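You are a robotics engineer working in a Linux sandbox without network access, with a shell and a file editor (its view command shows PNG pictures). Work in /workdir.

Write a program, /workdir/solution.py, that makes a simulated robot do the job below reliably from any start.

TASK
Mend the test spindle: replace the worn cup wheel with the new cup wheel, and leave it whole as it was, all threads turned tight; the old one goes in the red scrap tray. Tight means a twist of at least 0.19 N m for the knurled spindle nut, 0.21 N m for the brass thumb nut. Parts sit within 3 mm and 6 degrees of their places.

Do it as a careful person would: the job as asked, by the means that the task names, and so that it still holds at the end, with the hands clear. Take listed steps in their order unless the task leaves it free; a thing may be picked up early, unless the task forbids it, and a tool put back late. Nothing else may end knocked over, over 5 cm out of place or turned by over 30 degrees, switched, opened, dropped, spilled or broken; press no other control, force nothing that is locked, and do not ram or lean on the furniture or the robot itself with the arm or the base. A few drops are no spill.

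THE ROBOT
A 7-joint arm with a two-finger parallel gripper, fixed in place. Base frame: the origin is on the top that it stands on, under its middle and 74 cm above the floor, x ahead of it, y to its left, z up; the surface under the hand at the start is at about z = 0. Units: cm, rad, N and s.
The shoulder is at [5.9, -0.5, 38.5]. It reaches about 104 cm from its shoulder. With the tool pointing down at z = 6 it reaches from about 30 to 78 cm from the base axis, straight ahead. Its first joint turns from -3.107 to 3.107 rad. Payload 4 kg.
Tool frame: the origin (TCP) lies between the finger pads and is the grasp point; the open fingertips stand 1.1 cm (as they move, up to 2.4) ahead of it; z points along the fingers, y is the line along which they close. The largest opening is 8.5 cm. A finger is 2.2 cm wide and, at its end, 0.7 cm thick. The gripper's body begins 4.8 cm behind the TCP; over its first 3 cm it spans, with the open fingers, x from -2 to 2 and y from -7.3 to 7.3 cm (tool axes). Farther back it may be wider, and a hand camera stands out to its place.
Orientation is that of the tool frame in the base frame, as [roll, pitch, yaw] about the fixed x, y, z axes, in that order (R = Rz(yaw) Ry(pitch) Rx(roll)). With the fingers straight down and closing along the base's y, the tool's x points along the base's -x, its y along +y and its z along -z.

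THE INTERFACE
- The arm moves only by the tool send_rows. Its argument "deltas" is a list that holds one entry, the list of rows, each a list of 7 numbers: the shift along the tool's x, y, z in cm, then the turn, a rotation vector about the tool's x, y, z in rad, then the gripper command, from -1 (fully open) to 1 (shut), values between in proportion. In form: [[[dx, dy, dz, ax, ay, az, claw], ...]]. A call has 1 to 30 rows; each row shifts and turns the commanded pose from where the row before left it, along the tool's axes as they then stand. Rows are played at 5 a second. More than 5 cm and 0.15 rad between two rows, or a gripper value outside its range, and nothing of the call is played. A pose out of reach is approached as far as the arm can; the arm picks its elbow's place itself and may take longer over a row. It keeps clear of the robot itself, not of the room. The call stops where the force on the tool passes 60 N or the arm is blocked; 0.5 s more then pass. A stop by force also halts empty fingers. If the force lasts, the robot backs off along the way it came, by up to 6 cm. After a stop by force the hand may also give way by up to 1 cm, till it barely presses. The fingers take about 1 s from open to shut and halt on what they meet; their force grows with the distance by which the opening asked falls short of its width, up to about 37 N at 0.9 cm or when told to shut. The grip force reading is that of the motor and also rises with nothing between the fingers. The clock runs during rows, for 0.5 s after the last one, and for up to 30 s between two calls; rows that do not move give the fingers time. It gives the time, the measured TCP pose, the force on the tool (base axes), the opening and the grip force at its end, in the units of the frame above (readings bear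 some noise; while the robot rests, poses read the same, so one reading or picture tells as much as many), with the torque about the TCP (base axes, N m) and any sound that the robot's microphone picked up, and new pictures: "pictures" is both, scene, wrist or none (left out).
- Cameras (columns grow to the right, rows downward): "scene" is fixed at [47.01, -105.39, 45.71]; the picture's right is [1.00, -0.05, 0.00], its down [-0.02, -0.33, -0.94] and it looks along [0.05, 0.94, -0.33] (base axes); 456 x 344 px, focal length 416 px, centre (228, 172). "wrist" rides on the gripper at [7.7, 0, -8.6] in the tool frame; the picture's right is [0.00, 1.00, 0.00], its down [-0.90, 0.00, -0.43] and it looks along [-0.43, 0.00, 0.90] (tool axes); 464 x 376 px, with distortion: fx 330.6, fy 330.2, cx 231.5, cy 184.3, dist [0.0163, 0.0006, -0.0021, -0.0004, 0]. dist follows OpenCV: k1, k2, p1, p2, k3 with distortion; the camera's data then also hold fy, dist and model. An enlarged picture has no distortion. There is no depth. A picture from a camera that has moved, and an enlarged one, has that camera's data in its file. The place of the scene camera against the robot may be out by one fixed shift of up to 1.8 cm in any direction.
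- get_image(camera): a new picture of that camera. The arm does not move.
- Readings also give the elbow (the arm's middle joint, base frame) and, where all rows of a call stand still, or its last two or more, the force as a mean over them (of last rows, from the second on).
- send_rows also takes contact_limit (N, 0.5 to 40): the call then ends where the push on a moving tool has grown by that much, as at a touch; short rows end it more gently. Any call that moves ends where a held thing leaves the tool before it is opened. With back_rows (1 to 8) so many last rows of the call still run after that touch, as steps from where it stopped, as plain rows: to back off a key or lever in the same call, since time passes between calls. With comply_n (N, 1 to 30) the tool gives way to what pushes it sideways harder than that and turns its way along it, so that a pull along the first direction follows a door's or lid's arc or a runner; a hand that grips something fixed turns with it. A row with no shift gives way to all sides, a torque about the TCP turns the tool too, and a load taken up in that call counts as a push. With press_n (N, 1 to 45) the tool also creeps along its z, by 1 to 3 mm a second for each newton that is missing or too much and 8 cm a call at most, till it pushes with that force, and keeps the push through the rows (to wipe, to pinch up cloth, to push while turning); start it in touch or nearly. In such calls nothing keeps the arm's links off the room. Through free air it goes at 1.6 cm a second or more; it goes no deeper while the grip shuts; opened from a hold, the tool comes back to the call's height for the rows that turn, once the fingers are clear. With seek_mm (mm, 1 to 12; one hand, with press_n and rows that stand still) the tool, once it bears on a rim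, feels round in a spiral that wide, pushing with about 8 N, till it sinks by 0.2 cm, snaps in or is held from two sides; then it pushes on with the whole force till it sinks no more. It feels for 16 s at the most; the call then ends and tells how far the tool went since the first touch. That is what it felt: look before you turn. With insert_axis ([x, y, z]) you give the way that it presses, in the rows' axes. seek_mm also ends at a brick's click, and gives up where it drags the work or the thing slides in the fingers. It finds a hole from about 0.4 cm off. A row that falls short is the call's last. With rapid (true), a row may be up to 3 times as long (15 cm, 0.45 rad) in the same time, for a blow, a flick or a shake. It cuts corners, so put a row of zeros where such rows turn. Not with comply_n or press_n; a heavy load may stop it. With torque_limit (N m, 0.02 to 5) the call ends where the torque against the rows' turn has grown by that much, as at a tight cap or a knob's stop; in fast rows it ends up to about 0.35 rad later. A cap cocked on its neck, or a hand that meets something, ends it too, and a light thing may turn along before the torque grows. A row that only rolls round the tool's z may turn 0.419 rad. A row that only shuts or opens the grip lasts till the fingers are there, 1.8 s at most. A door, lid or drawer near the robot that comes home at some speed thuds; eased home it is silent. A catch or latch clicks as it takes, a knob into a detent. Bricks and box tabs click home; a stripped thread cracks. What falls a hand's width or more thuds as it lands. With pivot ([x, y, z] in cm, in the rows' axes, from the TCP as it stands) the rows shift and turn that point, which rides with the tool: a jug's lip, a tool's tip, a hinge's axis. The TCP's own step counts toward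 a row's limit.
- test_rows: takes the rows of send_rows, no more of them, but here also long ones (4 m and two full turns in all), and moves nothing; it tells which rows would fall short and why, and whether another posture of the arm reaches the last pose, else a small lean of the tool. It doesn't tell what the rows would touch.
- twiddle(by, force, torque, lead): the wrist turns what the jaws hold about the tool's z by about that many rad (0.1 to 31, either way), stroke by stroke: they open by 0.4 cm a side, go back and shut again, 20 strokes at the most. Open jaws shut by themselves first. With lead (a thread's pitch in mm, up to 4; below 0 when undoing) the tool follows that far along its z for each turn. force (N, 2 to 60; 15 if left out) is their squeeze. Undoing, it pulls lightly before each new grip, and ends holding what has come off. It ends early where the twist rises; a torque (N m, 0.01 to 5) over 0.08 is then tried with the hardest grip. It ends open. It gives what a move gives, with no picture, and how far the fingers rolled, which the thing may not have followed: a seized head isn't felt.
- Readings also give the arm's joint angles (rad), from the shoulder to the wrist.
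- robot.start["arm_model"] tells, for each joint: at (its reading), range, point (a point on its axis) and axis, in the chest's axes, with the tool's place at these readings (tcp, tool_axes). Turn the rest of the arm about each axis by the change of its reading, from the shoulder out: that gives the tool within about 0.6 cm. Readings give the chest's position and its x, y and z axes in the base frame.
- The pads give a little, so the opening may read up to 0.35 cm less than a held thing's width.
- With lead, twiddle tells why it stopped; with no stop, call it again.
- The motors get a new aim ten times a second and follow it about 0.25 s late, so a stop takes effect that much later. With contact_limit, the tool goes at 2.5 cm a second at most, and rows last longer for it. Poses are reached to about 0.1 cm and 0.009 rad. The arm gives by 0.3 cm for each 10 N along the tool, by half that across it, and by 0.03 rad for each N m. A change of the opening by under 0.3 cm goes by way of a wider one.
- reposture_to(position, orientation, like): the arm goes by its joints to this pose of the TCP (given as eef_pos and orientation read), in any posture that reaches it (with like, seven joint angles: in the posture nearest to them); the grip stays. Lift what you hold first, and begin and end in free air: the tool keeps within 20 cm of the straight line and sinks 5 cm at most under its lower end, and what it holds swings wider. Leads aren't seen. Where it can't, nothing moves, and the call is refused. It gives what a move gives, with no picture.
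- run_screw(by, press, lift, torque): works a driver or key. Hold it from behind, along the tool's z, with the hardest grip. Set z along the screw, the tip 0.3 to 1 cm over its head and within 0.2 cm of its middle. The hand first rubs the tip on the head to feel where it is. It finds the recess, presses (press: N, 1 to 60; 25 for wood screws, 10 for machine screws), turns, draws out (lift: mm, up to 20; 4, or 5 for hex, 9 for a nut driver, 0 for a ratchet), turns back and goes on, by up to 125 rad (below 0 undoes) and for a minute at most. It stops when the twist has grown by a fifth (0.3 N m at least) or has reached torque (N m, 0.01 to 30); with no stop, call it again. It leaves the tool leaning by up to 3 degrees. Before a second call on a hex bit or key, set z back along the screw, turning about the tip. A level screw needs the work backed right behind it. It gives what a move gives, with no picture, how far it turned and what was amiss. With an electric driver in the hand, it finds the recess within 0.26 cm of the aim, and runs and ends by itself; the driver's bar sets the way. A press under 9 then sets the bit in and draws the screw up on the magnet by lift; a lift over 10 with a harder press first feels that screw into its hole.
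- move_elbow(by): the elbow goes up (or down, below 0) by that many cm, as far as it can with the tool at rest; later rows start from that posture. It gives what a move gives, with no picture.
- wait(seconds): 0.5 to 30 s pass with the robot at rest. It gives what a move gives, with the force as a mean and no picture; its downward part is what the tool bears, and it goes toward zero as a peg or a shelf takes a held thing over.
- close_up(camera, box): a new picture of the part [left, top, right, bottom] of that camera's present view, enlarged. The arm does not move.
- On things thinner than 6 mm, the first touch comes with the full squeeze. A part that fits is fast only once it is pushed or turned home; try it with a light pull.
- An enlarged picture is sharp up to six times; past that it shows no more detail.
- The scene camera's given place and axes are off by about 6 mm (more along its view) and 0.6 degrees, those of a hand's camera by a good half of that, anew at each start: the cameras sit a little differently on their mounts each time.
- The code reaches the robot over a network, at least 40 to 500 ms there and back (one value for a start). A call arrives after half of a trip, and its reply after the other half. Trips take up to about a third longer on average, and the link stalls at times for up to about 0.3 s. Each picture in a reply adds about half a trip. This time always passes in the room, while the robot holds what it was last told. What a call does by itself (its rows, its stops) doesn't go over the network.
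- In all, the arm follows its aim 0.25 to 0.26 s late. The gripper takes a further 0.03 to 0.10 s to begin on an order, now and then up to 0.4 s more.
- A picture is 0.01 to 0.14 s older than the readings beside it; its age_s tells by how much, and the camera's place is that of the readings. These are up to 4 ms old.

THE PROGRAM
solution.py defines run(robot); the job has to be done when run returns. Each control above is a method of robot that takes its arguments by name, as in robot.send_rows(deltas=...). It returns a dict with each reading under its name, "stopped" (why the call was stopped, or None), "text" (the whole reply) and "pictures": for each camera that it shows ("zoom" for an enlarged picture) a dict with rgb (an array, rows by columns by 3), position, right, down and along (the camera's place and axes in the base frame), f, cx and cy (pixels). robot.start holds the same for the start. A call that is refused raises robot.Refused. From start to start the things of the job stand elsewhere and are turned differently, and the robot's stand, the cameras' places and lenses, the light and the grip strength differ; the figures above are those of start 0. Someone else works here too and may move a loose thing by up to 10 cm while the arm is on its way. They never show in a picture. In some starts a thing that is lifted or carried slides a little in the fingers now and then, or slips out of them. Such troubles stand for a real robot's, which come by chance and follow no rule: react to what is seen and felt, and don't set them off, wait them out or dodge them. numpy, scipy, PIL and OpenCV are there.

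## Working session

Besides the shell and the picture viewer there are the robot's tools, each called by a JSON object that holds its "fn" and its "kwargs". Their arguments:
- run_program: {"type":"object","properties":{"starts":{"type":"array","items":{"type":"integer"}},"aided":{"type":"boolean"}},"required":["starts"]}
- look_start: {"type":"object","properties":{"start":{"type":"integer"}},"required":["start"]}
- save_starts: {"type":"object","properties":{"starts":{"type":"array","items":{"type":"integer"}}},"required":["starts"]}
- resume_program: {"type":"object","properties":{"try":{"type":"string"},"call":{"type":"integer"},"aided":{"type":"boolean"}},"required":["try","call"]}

Start 0 reads:
clock: 0.0
eef_pos: [43.48, 14.97, 37.15]
orientation: [-3.142, 0.0, 3.141]
force: [-0.5, 0.1, 1.1]
moment: [0.0, 0.0, 0.0]
finger_gap: 8.51
grip_force: 0.1
joint angles: [-0.164, 0.349, -0.738, 1.648, 0.246, 1.239, 2.517]
elbow: [19.69, -2.93, 78.31]
chest position: [0.01, -0.01, 38.48]
chest axes: [[1.0, -0.0002, 0.0], [0.0002, 1.0, 0.0], [0.0, 0.0, 1.0]]
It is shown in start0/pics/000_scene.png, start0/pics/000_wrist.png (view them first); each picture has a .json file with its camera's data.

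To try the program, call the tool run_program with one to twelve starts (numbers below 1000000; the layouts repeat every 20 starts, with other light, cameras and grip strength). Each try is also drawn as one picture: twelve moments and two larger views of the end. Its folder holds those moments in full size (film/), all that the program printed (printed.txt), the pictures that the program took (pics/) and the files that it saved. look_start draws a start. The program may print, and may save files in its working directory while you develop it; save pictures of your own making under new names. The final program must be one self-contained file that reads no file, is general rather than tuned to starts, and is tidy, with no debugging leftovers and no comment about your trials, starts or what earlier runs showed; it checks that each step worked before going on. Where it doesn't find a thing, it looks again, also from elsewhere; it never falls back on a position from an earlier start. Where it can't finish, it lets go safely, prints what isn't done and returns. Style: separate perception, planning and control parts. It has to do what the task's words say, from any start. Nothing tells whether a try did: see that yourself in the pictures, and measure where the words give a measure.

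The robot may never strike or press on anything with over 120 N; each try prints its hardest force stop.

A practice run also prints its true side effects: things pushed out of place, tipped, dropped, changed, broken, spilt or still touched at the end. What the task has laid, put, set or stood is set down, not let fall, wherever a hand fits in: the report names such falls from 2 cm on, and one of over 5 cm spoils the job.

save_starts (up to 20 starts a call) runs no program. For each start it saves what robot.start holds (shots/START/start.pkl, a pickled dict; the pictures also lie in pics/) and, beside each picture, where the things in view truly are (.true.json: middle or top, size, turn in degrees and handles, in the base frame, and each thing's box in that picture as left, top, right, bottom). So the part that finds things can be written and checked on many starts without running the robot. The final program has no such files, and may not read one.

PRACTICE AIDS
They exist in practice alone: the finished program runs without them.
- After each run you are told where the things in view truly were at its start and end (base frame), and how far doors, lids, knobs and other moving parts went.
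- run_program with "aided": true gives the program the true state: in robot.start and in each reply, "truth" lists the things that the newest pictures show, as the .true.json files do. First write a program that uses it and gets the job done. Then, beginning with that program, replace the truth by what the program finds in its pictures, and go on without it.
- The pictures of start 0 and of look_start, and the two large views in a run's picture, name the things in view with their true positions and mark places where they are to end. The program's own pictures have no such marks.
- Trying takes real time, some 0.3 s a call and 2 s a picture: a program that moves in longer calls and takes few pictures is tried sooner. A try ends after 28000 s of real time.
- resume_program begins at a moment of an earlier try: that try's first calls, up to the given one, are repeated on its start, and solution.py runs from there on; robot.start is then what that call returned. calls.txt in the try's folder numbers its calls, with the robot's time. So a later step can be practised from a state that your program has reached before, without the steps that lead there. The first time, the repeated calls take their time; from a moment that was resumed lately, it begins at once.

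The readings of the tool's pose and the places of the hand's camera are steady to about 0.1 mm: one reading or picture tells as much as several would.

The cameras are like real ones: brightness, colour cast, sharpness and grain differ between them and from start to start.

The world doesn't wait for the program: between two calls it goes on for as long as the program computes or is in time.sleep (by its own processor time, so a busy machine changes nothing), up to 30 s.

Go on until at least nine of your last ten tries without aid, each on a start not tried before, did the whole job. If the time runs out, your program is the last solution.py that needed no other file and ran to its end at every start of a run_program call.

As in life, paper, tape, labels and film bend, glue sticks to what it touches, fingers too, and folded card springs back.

```bash
cd /workdir; ls -laR . | head -50; cat start0/pics/*.json; nproc; python3 -V
```

```text
.:
total 16
drwxr-xr-x  4 agent agent 4096 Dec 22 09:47 .
drwxr-xr-x 22 root  root  4096 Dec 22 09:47 ..
drwxr-xr-x  2 agent agent 4096 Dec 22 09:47 pics
drwxr-xr-x  3 agent agent 4096 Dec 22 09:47 start0

./pics:
total 8
drwxr-xr-x 2 agent agent 4096 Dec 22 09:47 .
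drwxr-xr-x 4 agent agent 4096 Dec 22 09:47 ..

./start0:
total 12
drwxr-xr-x 3 agent agent 4096 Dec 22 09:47 .
drwxr-xr-x 4 agent agent 4096 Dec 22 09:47 ..
drwxr-xr-x 2 agent agent 4096 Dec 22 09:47 pics

./start0/pics:
total 460
drwxr-xr-x 2 agent agent   4096 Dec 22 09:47 .
drwxr-xr-x 3 agent agent   4096 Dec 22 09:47 ..
-rw-r--r-- 1 agent agent    196 Jan  1  1970 000_scene.json
-rw-r--r-- 1 agent agent 211382 Jan  1  1970 000_scene.png
-rw-r--r-- 1 agent agent    270 Jan  1  1970 000_wrist.json
-rw-r--r-- 1 agent agent 237995 Jan  1  1970 000_wrist.png
{"position": [47.01, -105.39, 45.71], "right": [0.9988, -0.0484, 0.0], "down": [-0.0162, -0.334, -0.9424], "along": [0.0456, 0.9413, -0.3344], "f": 416.0, "cx": 228.0, "cy": 172.0, "age_s": 0.017}{"position": [35.79, 15.0, 45.74], "right": [0.0003, 1.0, 0.0003], "down": [0.9026, -0.0003, 0.4305], "along": [0.4305, 0.0002, -0.9026], "f": 330.6, "cx": 231.5, "cy": 184.3, "fy": 330.2, "dist": [0.0163, 0.0006, -0.0021, -0.0004, 0], "model": "radial", "age_s": 0.042}2
Python 3.13.15
```

View /workdir/start0/pics/000_scene.png

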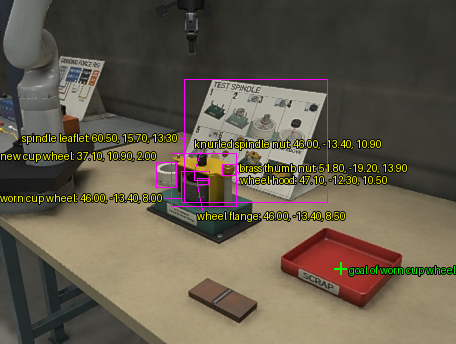

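View /workdir/start0/pics/000_wrist.png

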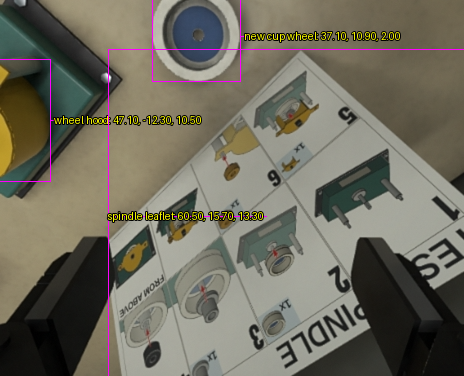

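{"fn": "save_starts", "kwargs": {"starts": [0,1,2,3,4,5,6,7,8,9,10,11,12,13,14,15,16,17,18,19]}}

```text
shots/0: start.pkl, pics/000_scene.true.json, pics/000_wrist.true.json
shots/1: start.pkl, pics/000_scene.true.json, pics/000_wrist.true.json
shots/2: start.pkl, pics/000_scene.true.json, pics/000_wrist.true.json
shots/3: start.pkl, pics/000_scene.true.json, pics/000_wrist.true.json
shots/4: start.pkl, pics/000_scene.true.json, pics/000_wrist.true.json
shots/5: start.pkl, pics/000_scene.true.json, pics/000_wrist.true.json
shots/6: start.pkl, pics/000_scene.true.json, pics/000_wrist.true.json
shots/7: start.pkl, pics/000_scene.true.json, pics/000_wrist.true.json
shots/8: start.pkl, pics/000_scene.true.json, pics/000_wrist.true.json
shots/9: start.pkl, pics/000_scene.true.json, pics/000_wrist.true.json
shots/10: start.pkl, pics/000_scene.true.json, pics/000_wrist.true.json
shots/11: start.pkl, pics/000_scene.true.json, pics/000_wrist.true.json
shots/12: start.pkl, pics/000_scene.true.json, pics/000_wrist.true.json
shots/13: start.pkl, pics/000_scene.true.json, pics/000_wrist.true.json
shots/14: start.pkl, pics/000_scene.true.json, pics/000_wrist.true.json
shots/15: start.pkl, pics/000_scene.true.json, pics/000_wrist.true.json
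shots/16: start.pkl, pics/000_scene.true.json, pics/000_wrist.true.json
shots/17: start.pkl, pics/000_scene.true.json, pics/000_wrist.true.json
shots/18: start.pkl, pics/000_scene.true.json, pics/000_wrist.true.json
shots/19: start.pkl, pics/000_scene.true.json, pics/000_wrist.true.json
```

{"fn": "look_start", "kwargs": {"start": 1}}

```text
clock: 0.0
eef_pos: [45.5, -11.72, 42.58]
orientation: [3.141, 0.0, 3.141]
force: [-0.7, -0.2, 0.2]
moment: [0.02, 0.04, 0.02]
finger_gap: 8.53
grip_force: 0.0
joint angles: [0.398, 0.321, 0.958, 1.532, -0.265, 1.426, -2.567]
elbow: [19.13, 4.58, 78.23]
chest position: [-0.01, -0.0, 38.48]
chest axes: [[1.0, -0.0002, 0.0], [0.0002, 1.0, 0.0], [0.0, 0.0, 1.0]]
pictures: runs/002_start1/pics/000_scene.png, runs/002_start1/pics/000_wrist.png
```

```bash
cd /workdir; cat shots/0/pics/*.true.json; ls -R shots/0; python3 -c "
import pickle
d=pickle.load(open('shots/0/start.pkl','rb'))
for k,v in d.items():
    if k!='pictures': print(k,':',v)
    else:
        for c,p in v.items(): print(c,{a:(b if a!='rgb' else b.shape) for a,b in p.items()})
"
```

```text
{"time_s": 0.0, "things": [{"name": "new cup wheel", "centre": [37.1, 10.9, 2.0], "size": [10.0, 10.0, 4.0], "yaw": -85.0, "tilt": 0, "foot_top_z": [0.0, 4.0], "handles": [[32.7, 10.5, 3.2]], "box": [156, 162, 176, 187]}, {"name": "wheel flange", "centre": [46.0, -13.4, 8.5], "size": [4.0, 4.2, 2.6], "yaw": -45.0, "tilt": 0, "foot_top_z": [7.2, 9.8], "box": [197, 178, 208, 184]}, {"name": "wheel hood", "centre": [47.1, -12.3, 10.5], "size": [19.0, 9.2, 10.3], "yaw": -45.0, "tilt": 0, "foot_top_z": [5.3, 15.6], "box": [171, 153, 236, 206]}, {"name": "knurled spindle nut", "centre": [46.0, -13.4, 10.9], "size": [3.6, 3.6, 2.1], "yaw": -45.0, "tilt": 0, "foot_top_z": [9.8, 11.9], "box":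 [194, 171, 209, 180]}, {"name": "brass thumb nut", "centre": [51.8, -19.2, 13.9], "size": [2.8, 2.8, 1.8], "yaw": -45.0, "tilt": 0, "foot_top_z": [13.0, 14.8], "box": [222, 164, 235, 175]}, {"name": "worn cup wheel", "centre": [46.0, -13.4, 8.0], "size": [10.0, 10.0, 4.0], "yaw": -45.0, "tilt": 0, "foot_top_z": [6.0, 10.0], "handles": [[42.9, -16.5, 9.2]], "box": [181, 171, 209, 202]}, {"name": "scrap", "top": [72.5, -37.8, 0.4], "size": [16.4, 16.4], "yaw": -45.0}, {"name": "spindle leaflet", "centre": [60.5, 15.7, 13.3], "size": [42.0, 19.3, 26.5], "yaw": -45.0, "tilt": 0, "foot_top_z": [0.0, 26.5], "box": [184, 79, 327, 202]}]}{"time_s": 0.0, "things": [{"name": "new cup wheel", "centre": [37.1, 10.9, 2.0], "size": [10.0, 10.0, 4.0], "yaw": -85.0, "tilt": 0, "foot_top_z": [0.0, 4.0], "handles": [[32.7, 10.5, 3.2]], "box": [152, -10, 240, 81]}, {"name": "wheel flange", "centre": [46.0, -13.4, 8.5], "size": [4.0, 4.2, 2.6], "yaw": -45.0, "tilt": 0, "foot_top_z": [7.2, 9.8]}, {"name": "wheel hood", "centre": [47.1, -12.3, 10.5], "size": [19.0, 9.2, 10.3], "yaw": -45.0, "tilt": 0, "foot_top_z": [5.3, 15.6], "box": [-6, 59, 50, 181]}, {"name": "knurled spindle nut", "centre": [46.0, -13.4, 10.9], "size": [3.6, 3.6, 2.1], "yaw": -45.0, "tilt": 0, "foot_top_z": [9.8, 11.9]}, {"name": "brass thumb nut", "centre": [51.8, -19.2, 13.9], "size": [2.8, 2.8, 1.8], "yaw": -45.0, "tilt": 0, "foot_top_z": [13.0, 14.8]}, {"name": "worn cup wheel", "centre": [46.0, -13.4, 8.0], "size": [10.0, 10.0, 4.0], "yaw": -45.0, "tilt": 0, "foot_top_z": [6.0, 10.0], "handles": [[42.9, -16.5, 9.2]]}, {"name": "scrap", "top": [72.5, -37.8, 0.4], "size": [16.4, 16.4], "yaw": -45.0}, {"name": "spindle leaflet", "centre": [60.5, 15.7, 13.3], "size": [42.0, 19.3, 26.5], "yaw": -45.0, "tilt": 0, "foot_top_z":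 [0.0, 26.5], "box": [108, 49, 469, 378]}]}shots/0:
pics
start.pkl

shots/0/pics:
000_scene.json
000_scene.png
000_scene.true.json
000_wrist.json
000_wrist.png
000_wrist.true.json
stopped : None
text : clock: 0.0
eef_pos: [43.48, 14.97, 37.15]
orientation: [-3.142, 0.0, 3.141]
force: [-0.5, 0.1, 1.1]
moment: [0.0, 0.0, 0.0]
finger_gap: 8.51
grip_force: 0.1
joint angles: [-0.164, 0.349, -0.738, 1.648, 0.246, 1.239, 2.517]
elbow: [19.69, -2.93, 78.31]
chest position: [0.01, -0.01, 38.48]
chest axes: [[1.0, -0.0002, 0.0], [0.0002, 1.0, 0.0], [0.0, 0.0, 1.0]]
clock : 0.0
eef_pos : [43.48, 14.97, 37.15]
orientation : [-3.142, 0.0, 3.141]
force : [-0.5, 0.1, 1.1]
moment : [0.0, 0.0, 0.0]
finger_gap : 8.51
grip_force : 0.1
joint angles : [-0.164, 0.349, -0.738, 1.648, 0.246, 1.239, 2.517]
elbow : [19.69, -2.93, 78.31]
chest position : [0.01, -0.01, 38.48]
chest axes : [[1.0, -0.0002, 0.0], [0.0002, 1.0, 0.0], [0.0, 0.0, 1.0]]
scene {'position': array([  47.01, -105.39,   45.71]), 'right': array([ 0.9988, -0.0484,  0.    ]), 'down': array([-0.0162, -0.334 , -0.9424]), 'along': array([ 0.0456,  0.9413, -0.3344]), 'f': 416.0, 'cx': 228.0, 'cy': 172.0, 'age_s': 0.017, 'rgb': (344, 456, 3)}
wrist {'position': array([35.79, 15.  , 45.74]), 'right': array([3.e-04, 1.e+00, 3.e-04]), 'down': array([ 9.026e-01, -3.000e-04,  4.305e-01]), 'along': array([ 4.305e-01,  2.000e-04, -9.026e-01]), 'f': 330.6, 'cx': 231.5, 'cy': 184.3, 'fy': 330.2, 'dist': array([ 0.0163,  0.0006, -0.0021, -0.0004,  0.    ]), 'model': 'radial', 'age_s': 0.042, 'rgb': (376, 464, 3)}
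arm_model : {'at': [-0.16371, 0.34924, -0.73793, 1.64794, 0.24574, 1.23953, 2.51676], 'range': [[-3.05433, 3.05433], [-2.19911, 2.19911], [-3.05433, 3.05433], [0.03491, 2.53073], [-3.05433, 3.05433], [-2.04204, 2.04204], [-3.05433, 3.05433]], 'point': [[6.0, 0.0, -12.83], [5.91, -0.53, 0.0], [12.91, -2.33, 19.77], [19.69, -2.98, 39.69], [35.36, 9.08, 33.06], [43.48, 14.95, 29.62], [43.47, 14.97, 12.87]], 'axis': [[0.0, 0.0, 1.0], [0.163, 0.9866, 0.0], [-0.3376, 0.0558, -0.9396], [-0.503, 0.8331, 0.2302], [-0.7672, -0.553, 0.3249], [-0.5847, 0.8112, 0.0001], [-0.0002, -0.0002, 1.0]], 'slides': [False, False, False, False, False, False, False], 'tcp': [43.48, 14.98, -1.33], 'tool_axes': [[-1.0, 0.0003, -0.0002], [0.0003, 1.0, 0.0002], [0.0002, 0.0002, -1.0]]}
```

```bash
cd /workdir; mkdir -p dev; cat > dev/mont.py <<'E'
import pickle,numpy as np,cv2
from PIL import Image
for cam in ['scene','wrist']:
  for h in range(2):
    ims=[]
    for s in range(h*10,h*10+10):
        d=pickle.load(open(f'shots/{s}/start.pkl','rb'))
        im=np.array(d['pictures'][cam]['rgb']).copy()
        cv2.putText(im,str(s),(5,20),0,0.7,(255,255,0),2)
        ims.append(im)
    ims+= [ims[0]*0]*2
    Image.fromarray(np.vstack([np.hstack(ims[i*4:i*4+4]) for i in range(3)])).save(f'dev/{cam}{h}.png')
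E
python3 dev/mont.py
```

```text
(no output)
```

View /workdir/dev/scene0.png

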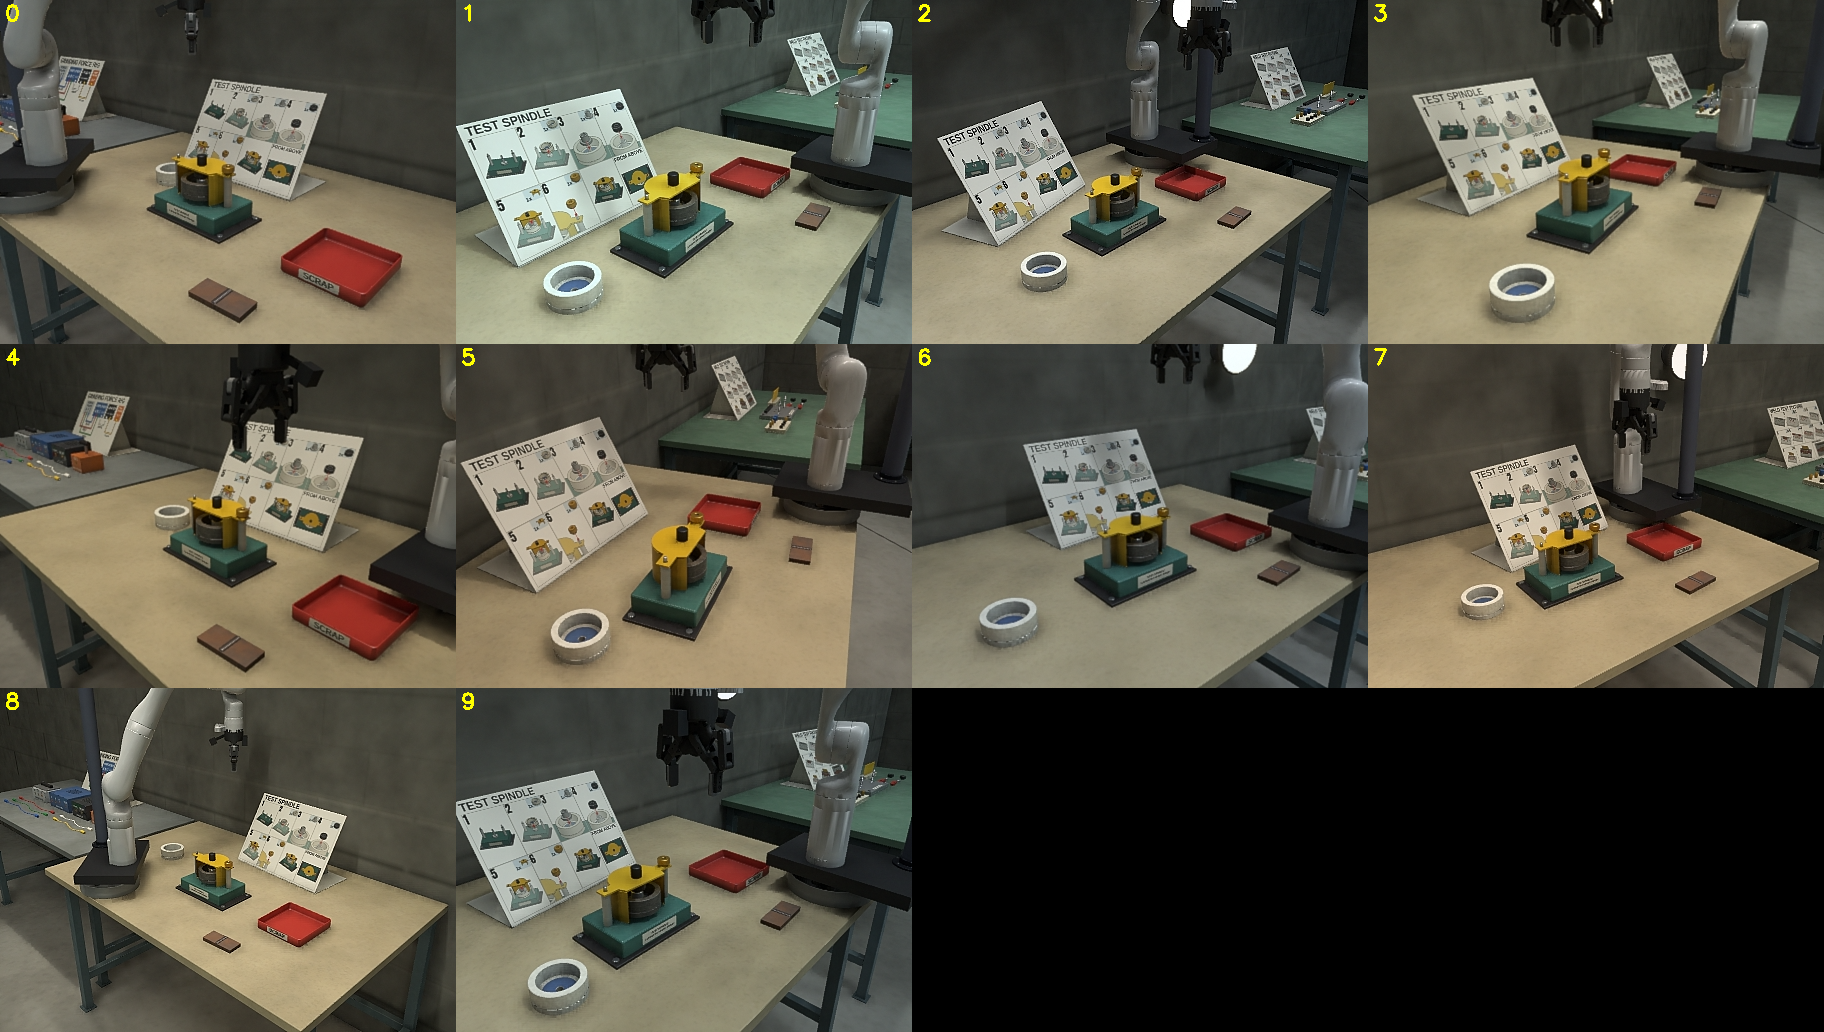

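View /workdir/dev/scene1.png

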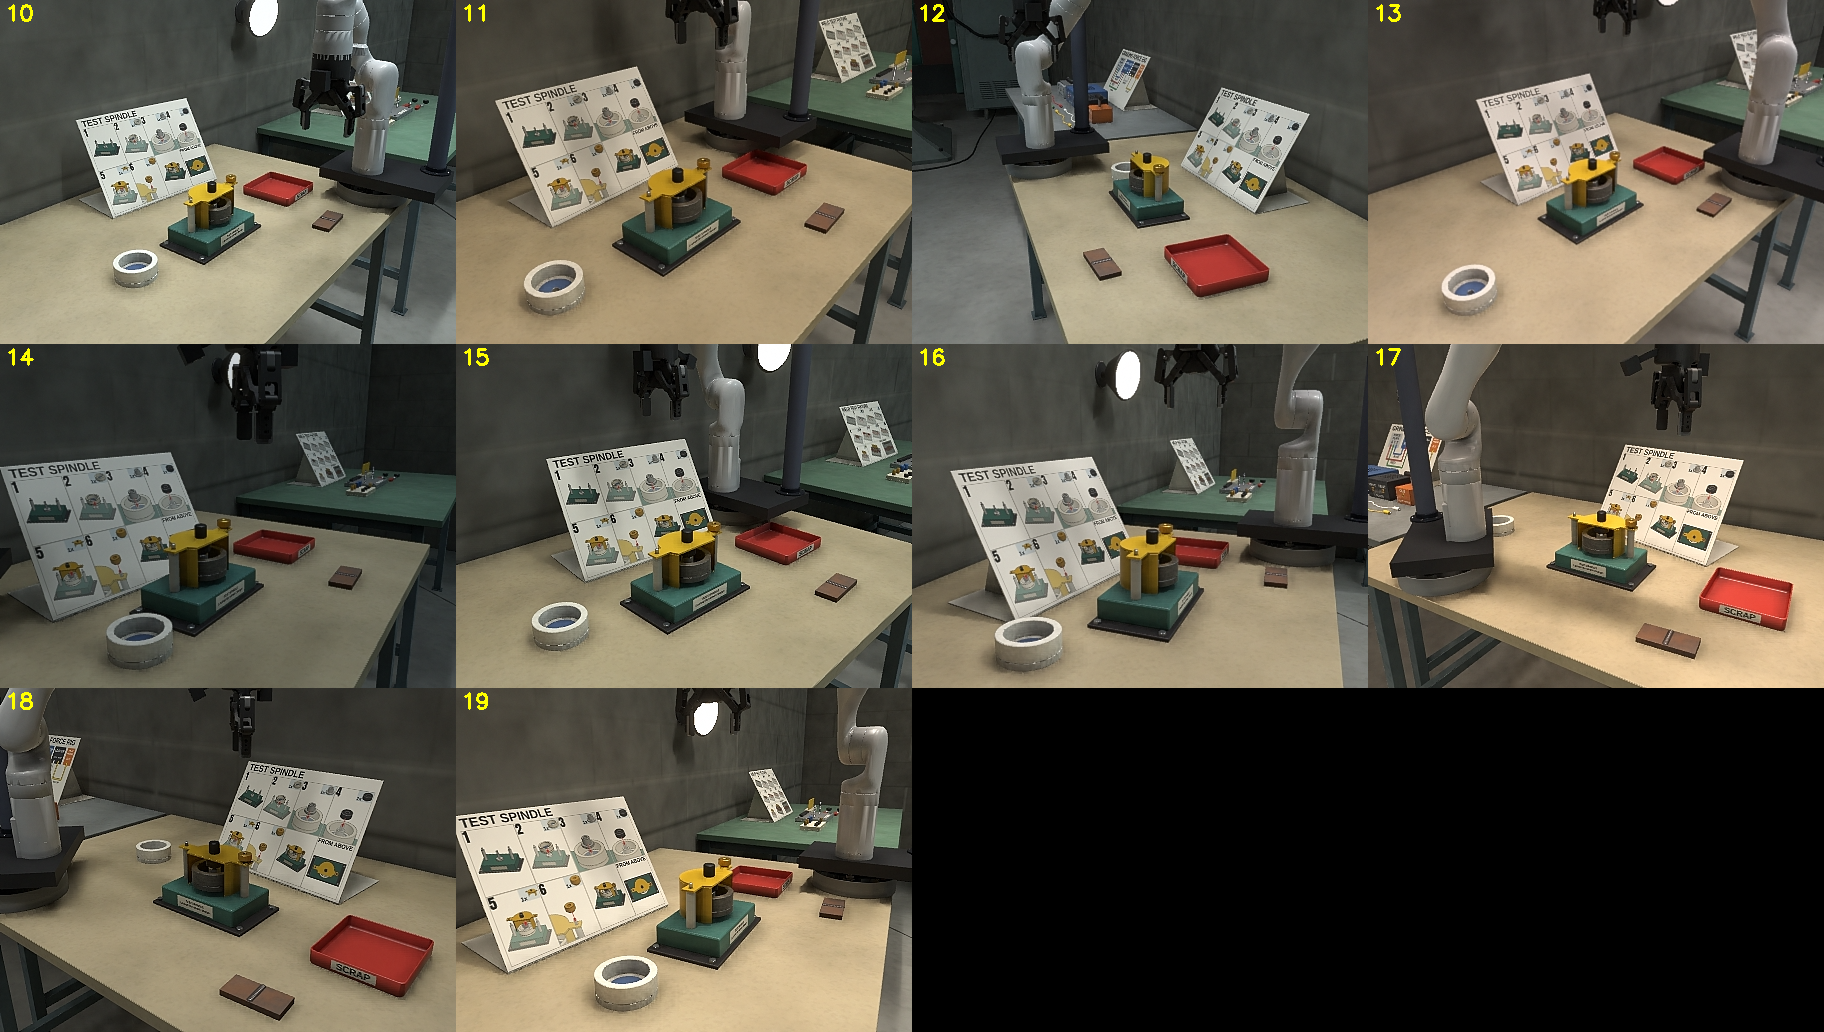

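```bash
cd /workdir; cat > dev/tab.py <<'E'
import pickle,json,numpy as np
for s in range(20):
    d=pickle.load(open(f'shots/{s}/start.pkl','rb'))
    T={}
    for c in ['scene','wrist']:
        for t in json.load(open(f'shots/{s}/pics/000_{c}.true.json'))['things']: T[t['name']]=t
    o=np.array(T['worn cup wheel']['centre']); yaw=np.radians(T['wheel hood']['yaw'])
    R=np.array([[np.cos(yaw),np.sin(yaw),0],[-np.sin(yaw),np.cos(yaw),0],[0,0,1]])
    o0=o*[1,1,0]
    L=lambda p:np.round(R@(np.array(p)-o0),1).tolist()
    print(s,'sp',o.tolist(),'r%.0f'%np.hypot(*o[:2]),T['wheel hood']['yaw'],'eef',d['eef_pos'],'new',T['new cup wheel']['centre'],'r%.0f'%np.hypot(*T['new cup wheel']['centre'][:2]),'scrap',T['scrap']['top'],'r%.0f'%np.hypot(*T['scrap']['top'][:2]))
    print('    local: new',L(T['new cup wheel']['centre']),'scrap',L(T['scrap']['top']),T['scrap']['size'],round(T['scrap']['yaw']-T['wheel hood']['yaw']),'brass',L(T['brass thumb nut']['centre']),'leaf',L(T['spindle leaflet']['centre']),'robot',L([0,0,0]), len(T))
E
python3 dev/tab.py
```

```text
0 sp [46.0, -13.4, 8.0] r48 -45.0 eef [43.48, 14.97, 37.15] new [37.1, 10.9, 2.0] r39 scrap [72.5, -37.8, 0.4] r82
    local: new [-23.5, 10.9, 2.0] scrap [36.0, 1.5, 0.4] [16.4, 16.4] 0 brass [8.2, -0.0, 13.9] leaf [-10.3, 30.8, 13.3] robot [-42.0, -23.1, 0.0] 8
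1 sp [48.0, -23.1, 8.0] r53 180.0 eef [45.5, -11.72, 42.58] new [73.6, -25.6, 2.0] r78 scrap [12.0, -24.6, 0.4] r27Traceback (most recent call last):
  File "/workdir/dev/tab.py", line 12, in <module>
    print('    local: new',L(T['new cup wheel']['centre']),'scrap',L(T['scrap']['top']),T['scrap']['size'],round(T['scrap']['yaw']-T['wheel hood']['yaw']),'brass',L(T['brass thumb nut']['centre']),'leaf',L(T['spindle leaflet']['centre']),'robot',L([0,0,0]), len(T))
                                                                                                                                                                                                              ~^^^^^^^^^^^^^^^^^^^
KeyError: 'spindle leaflet'
```

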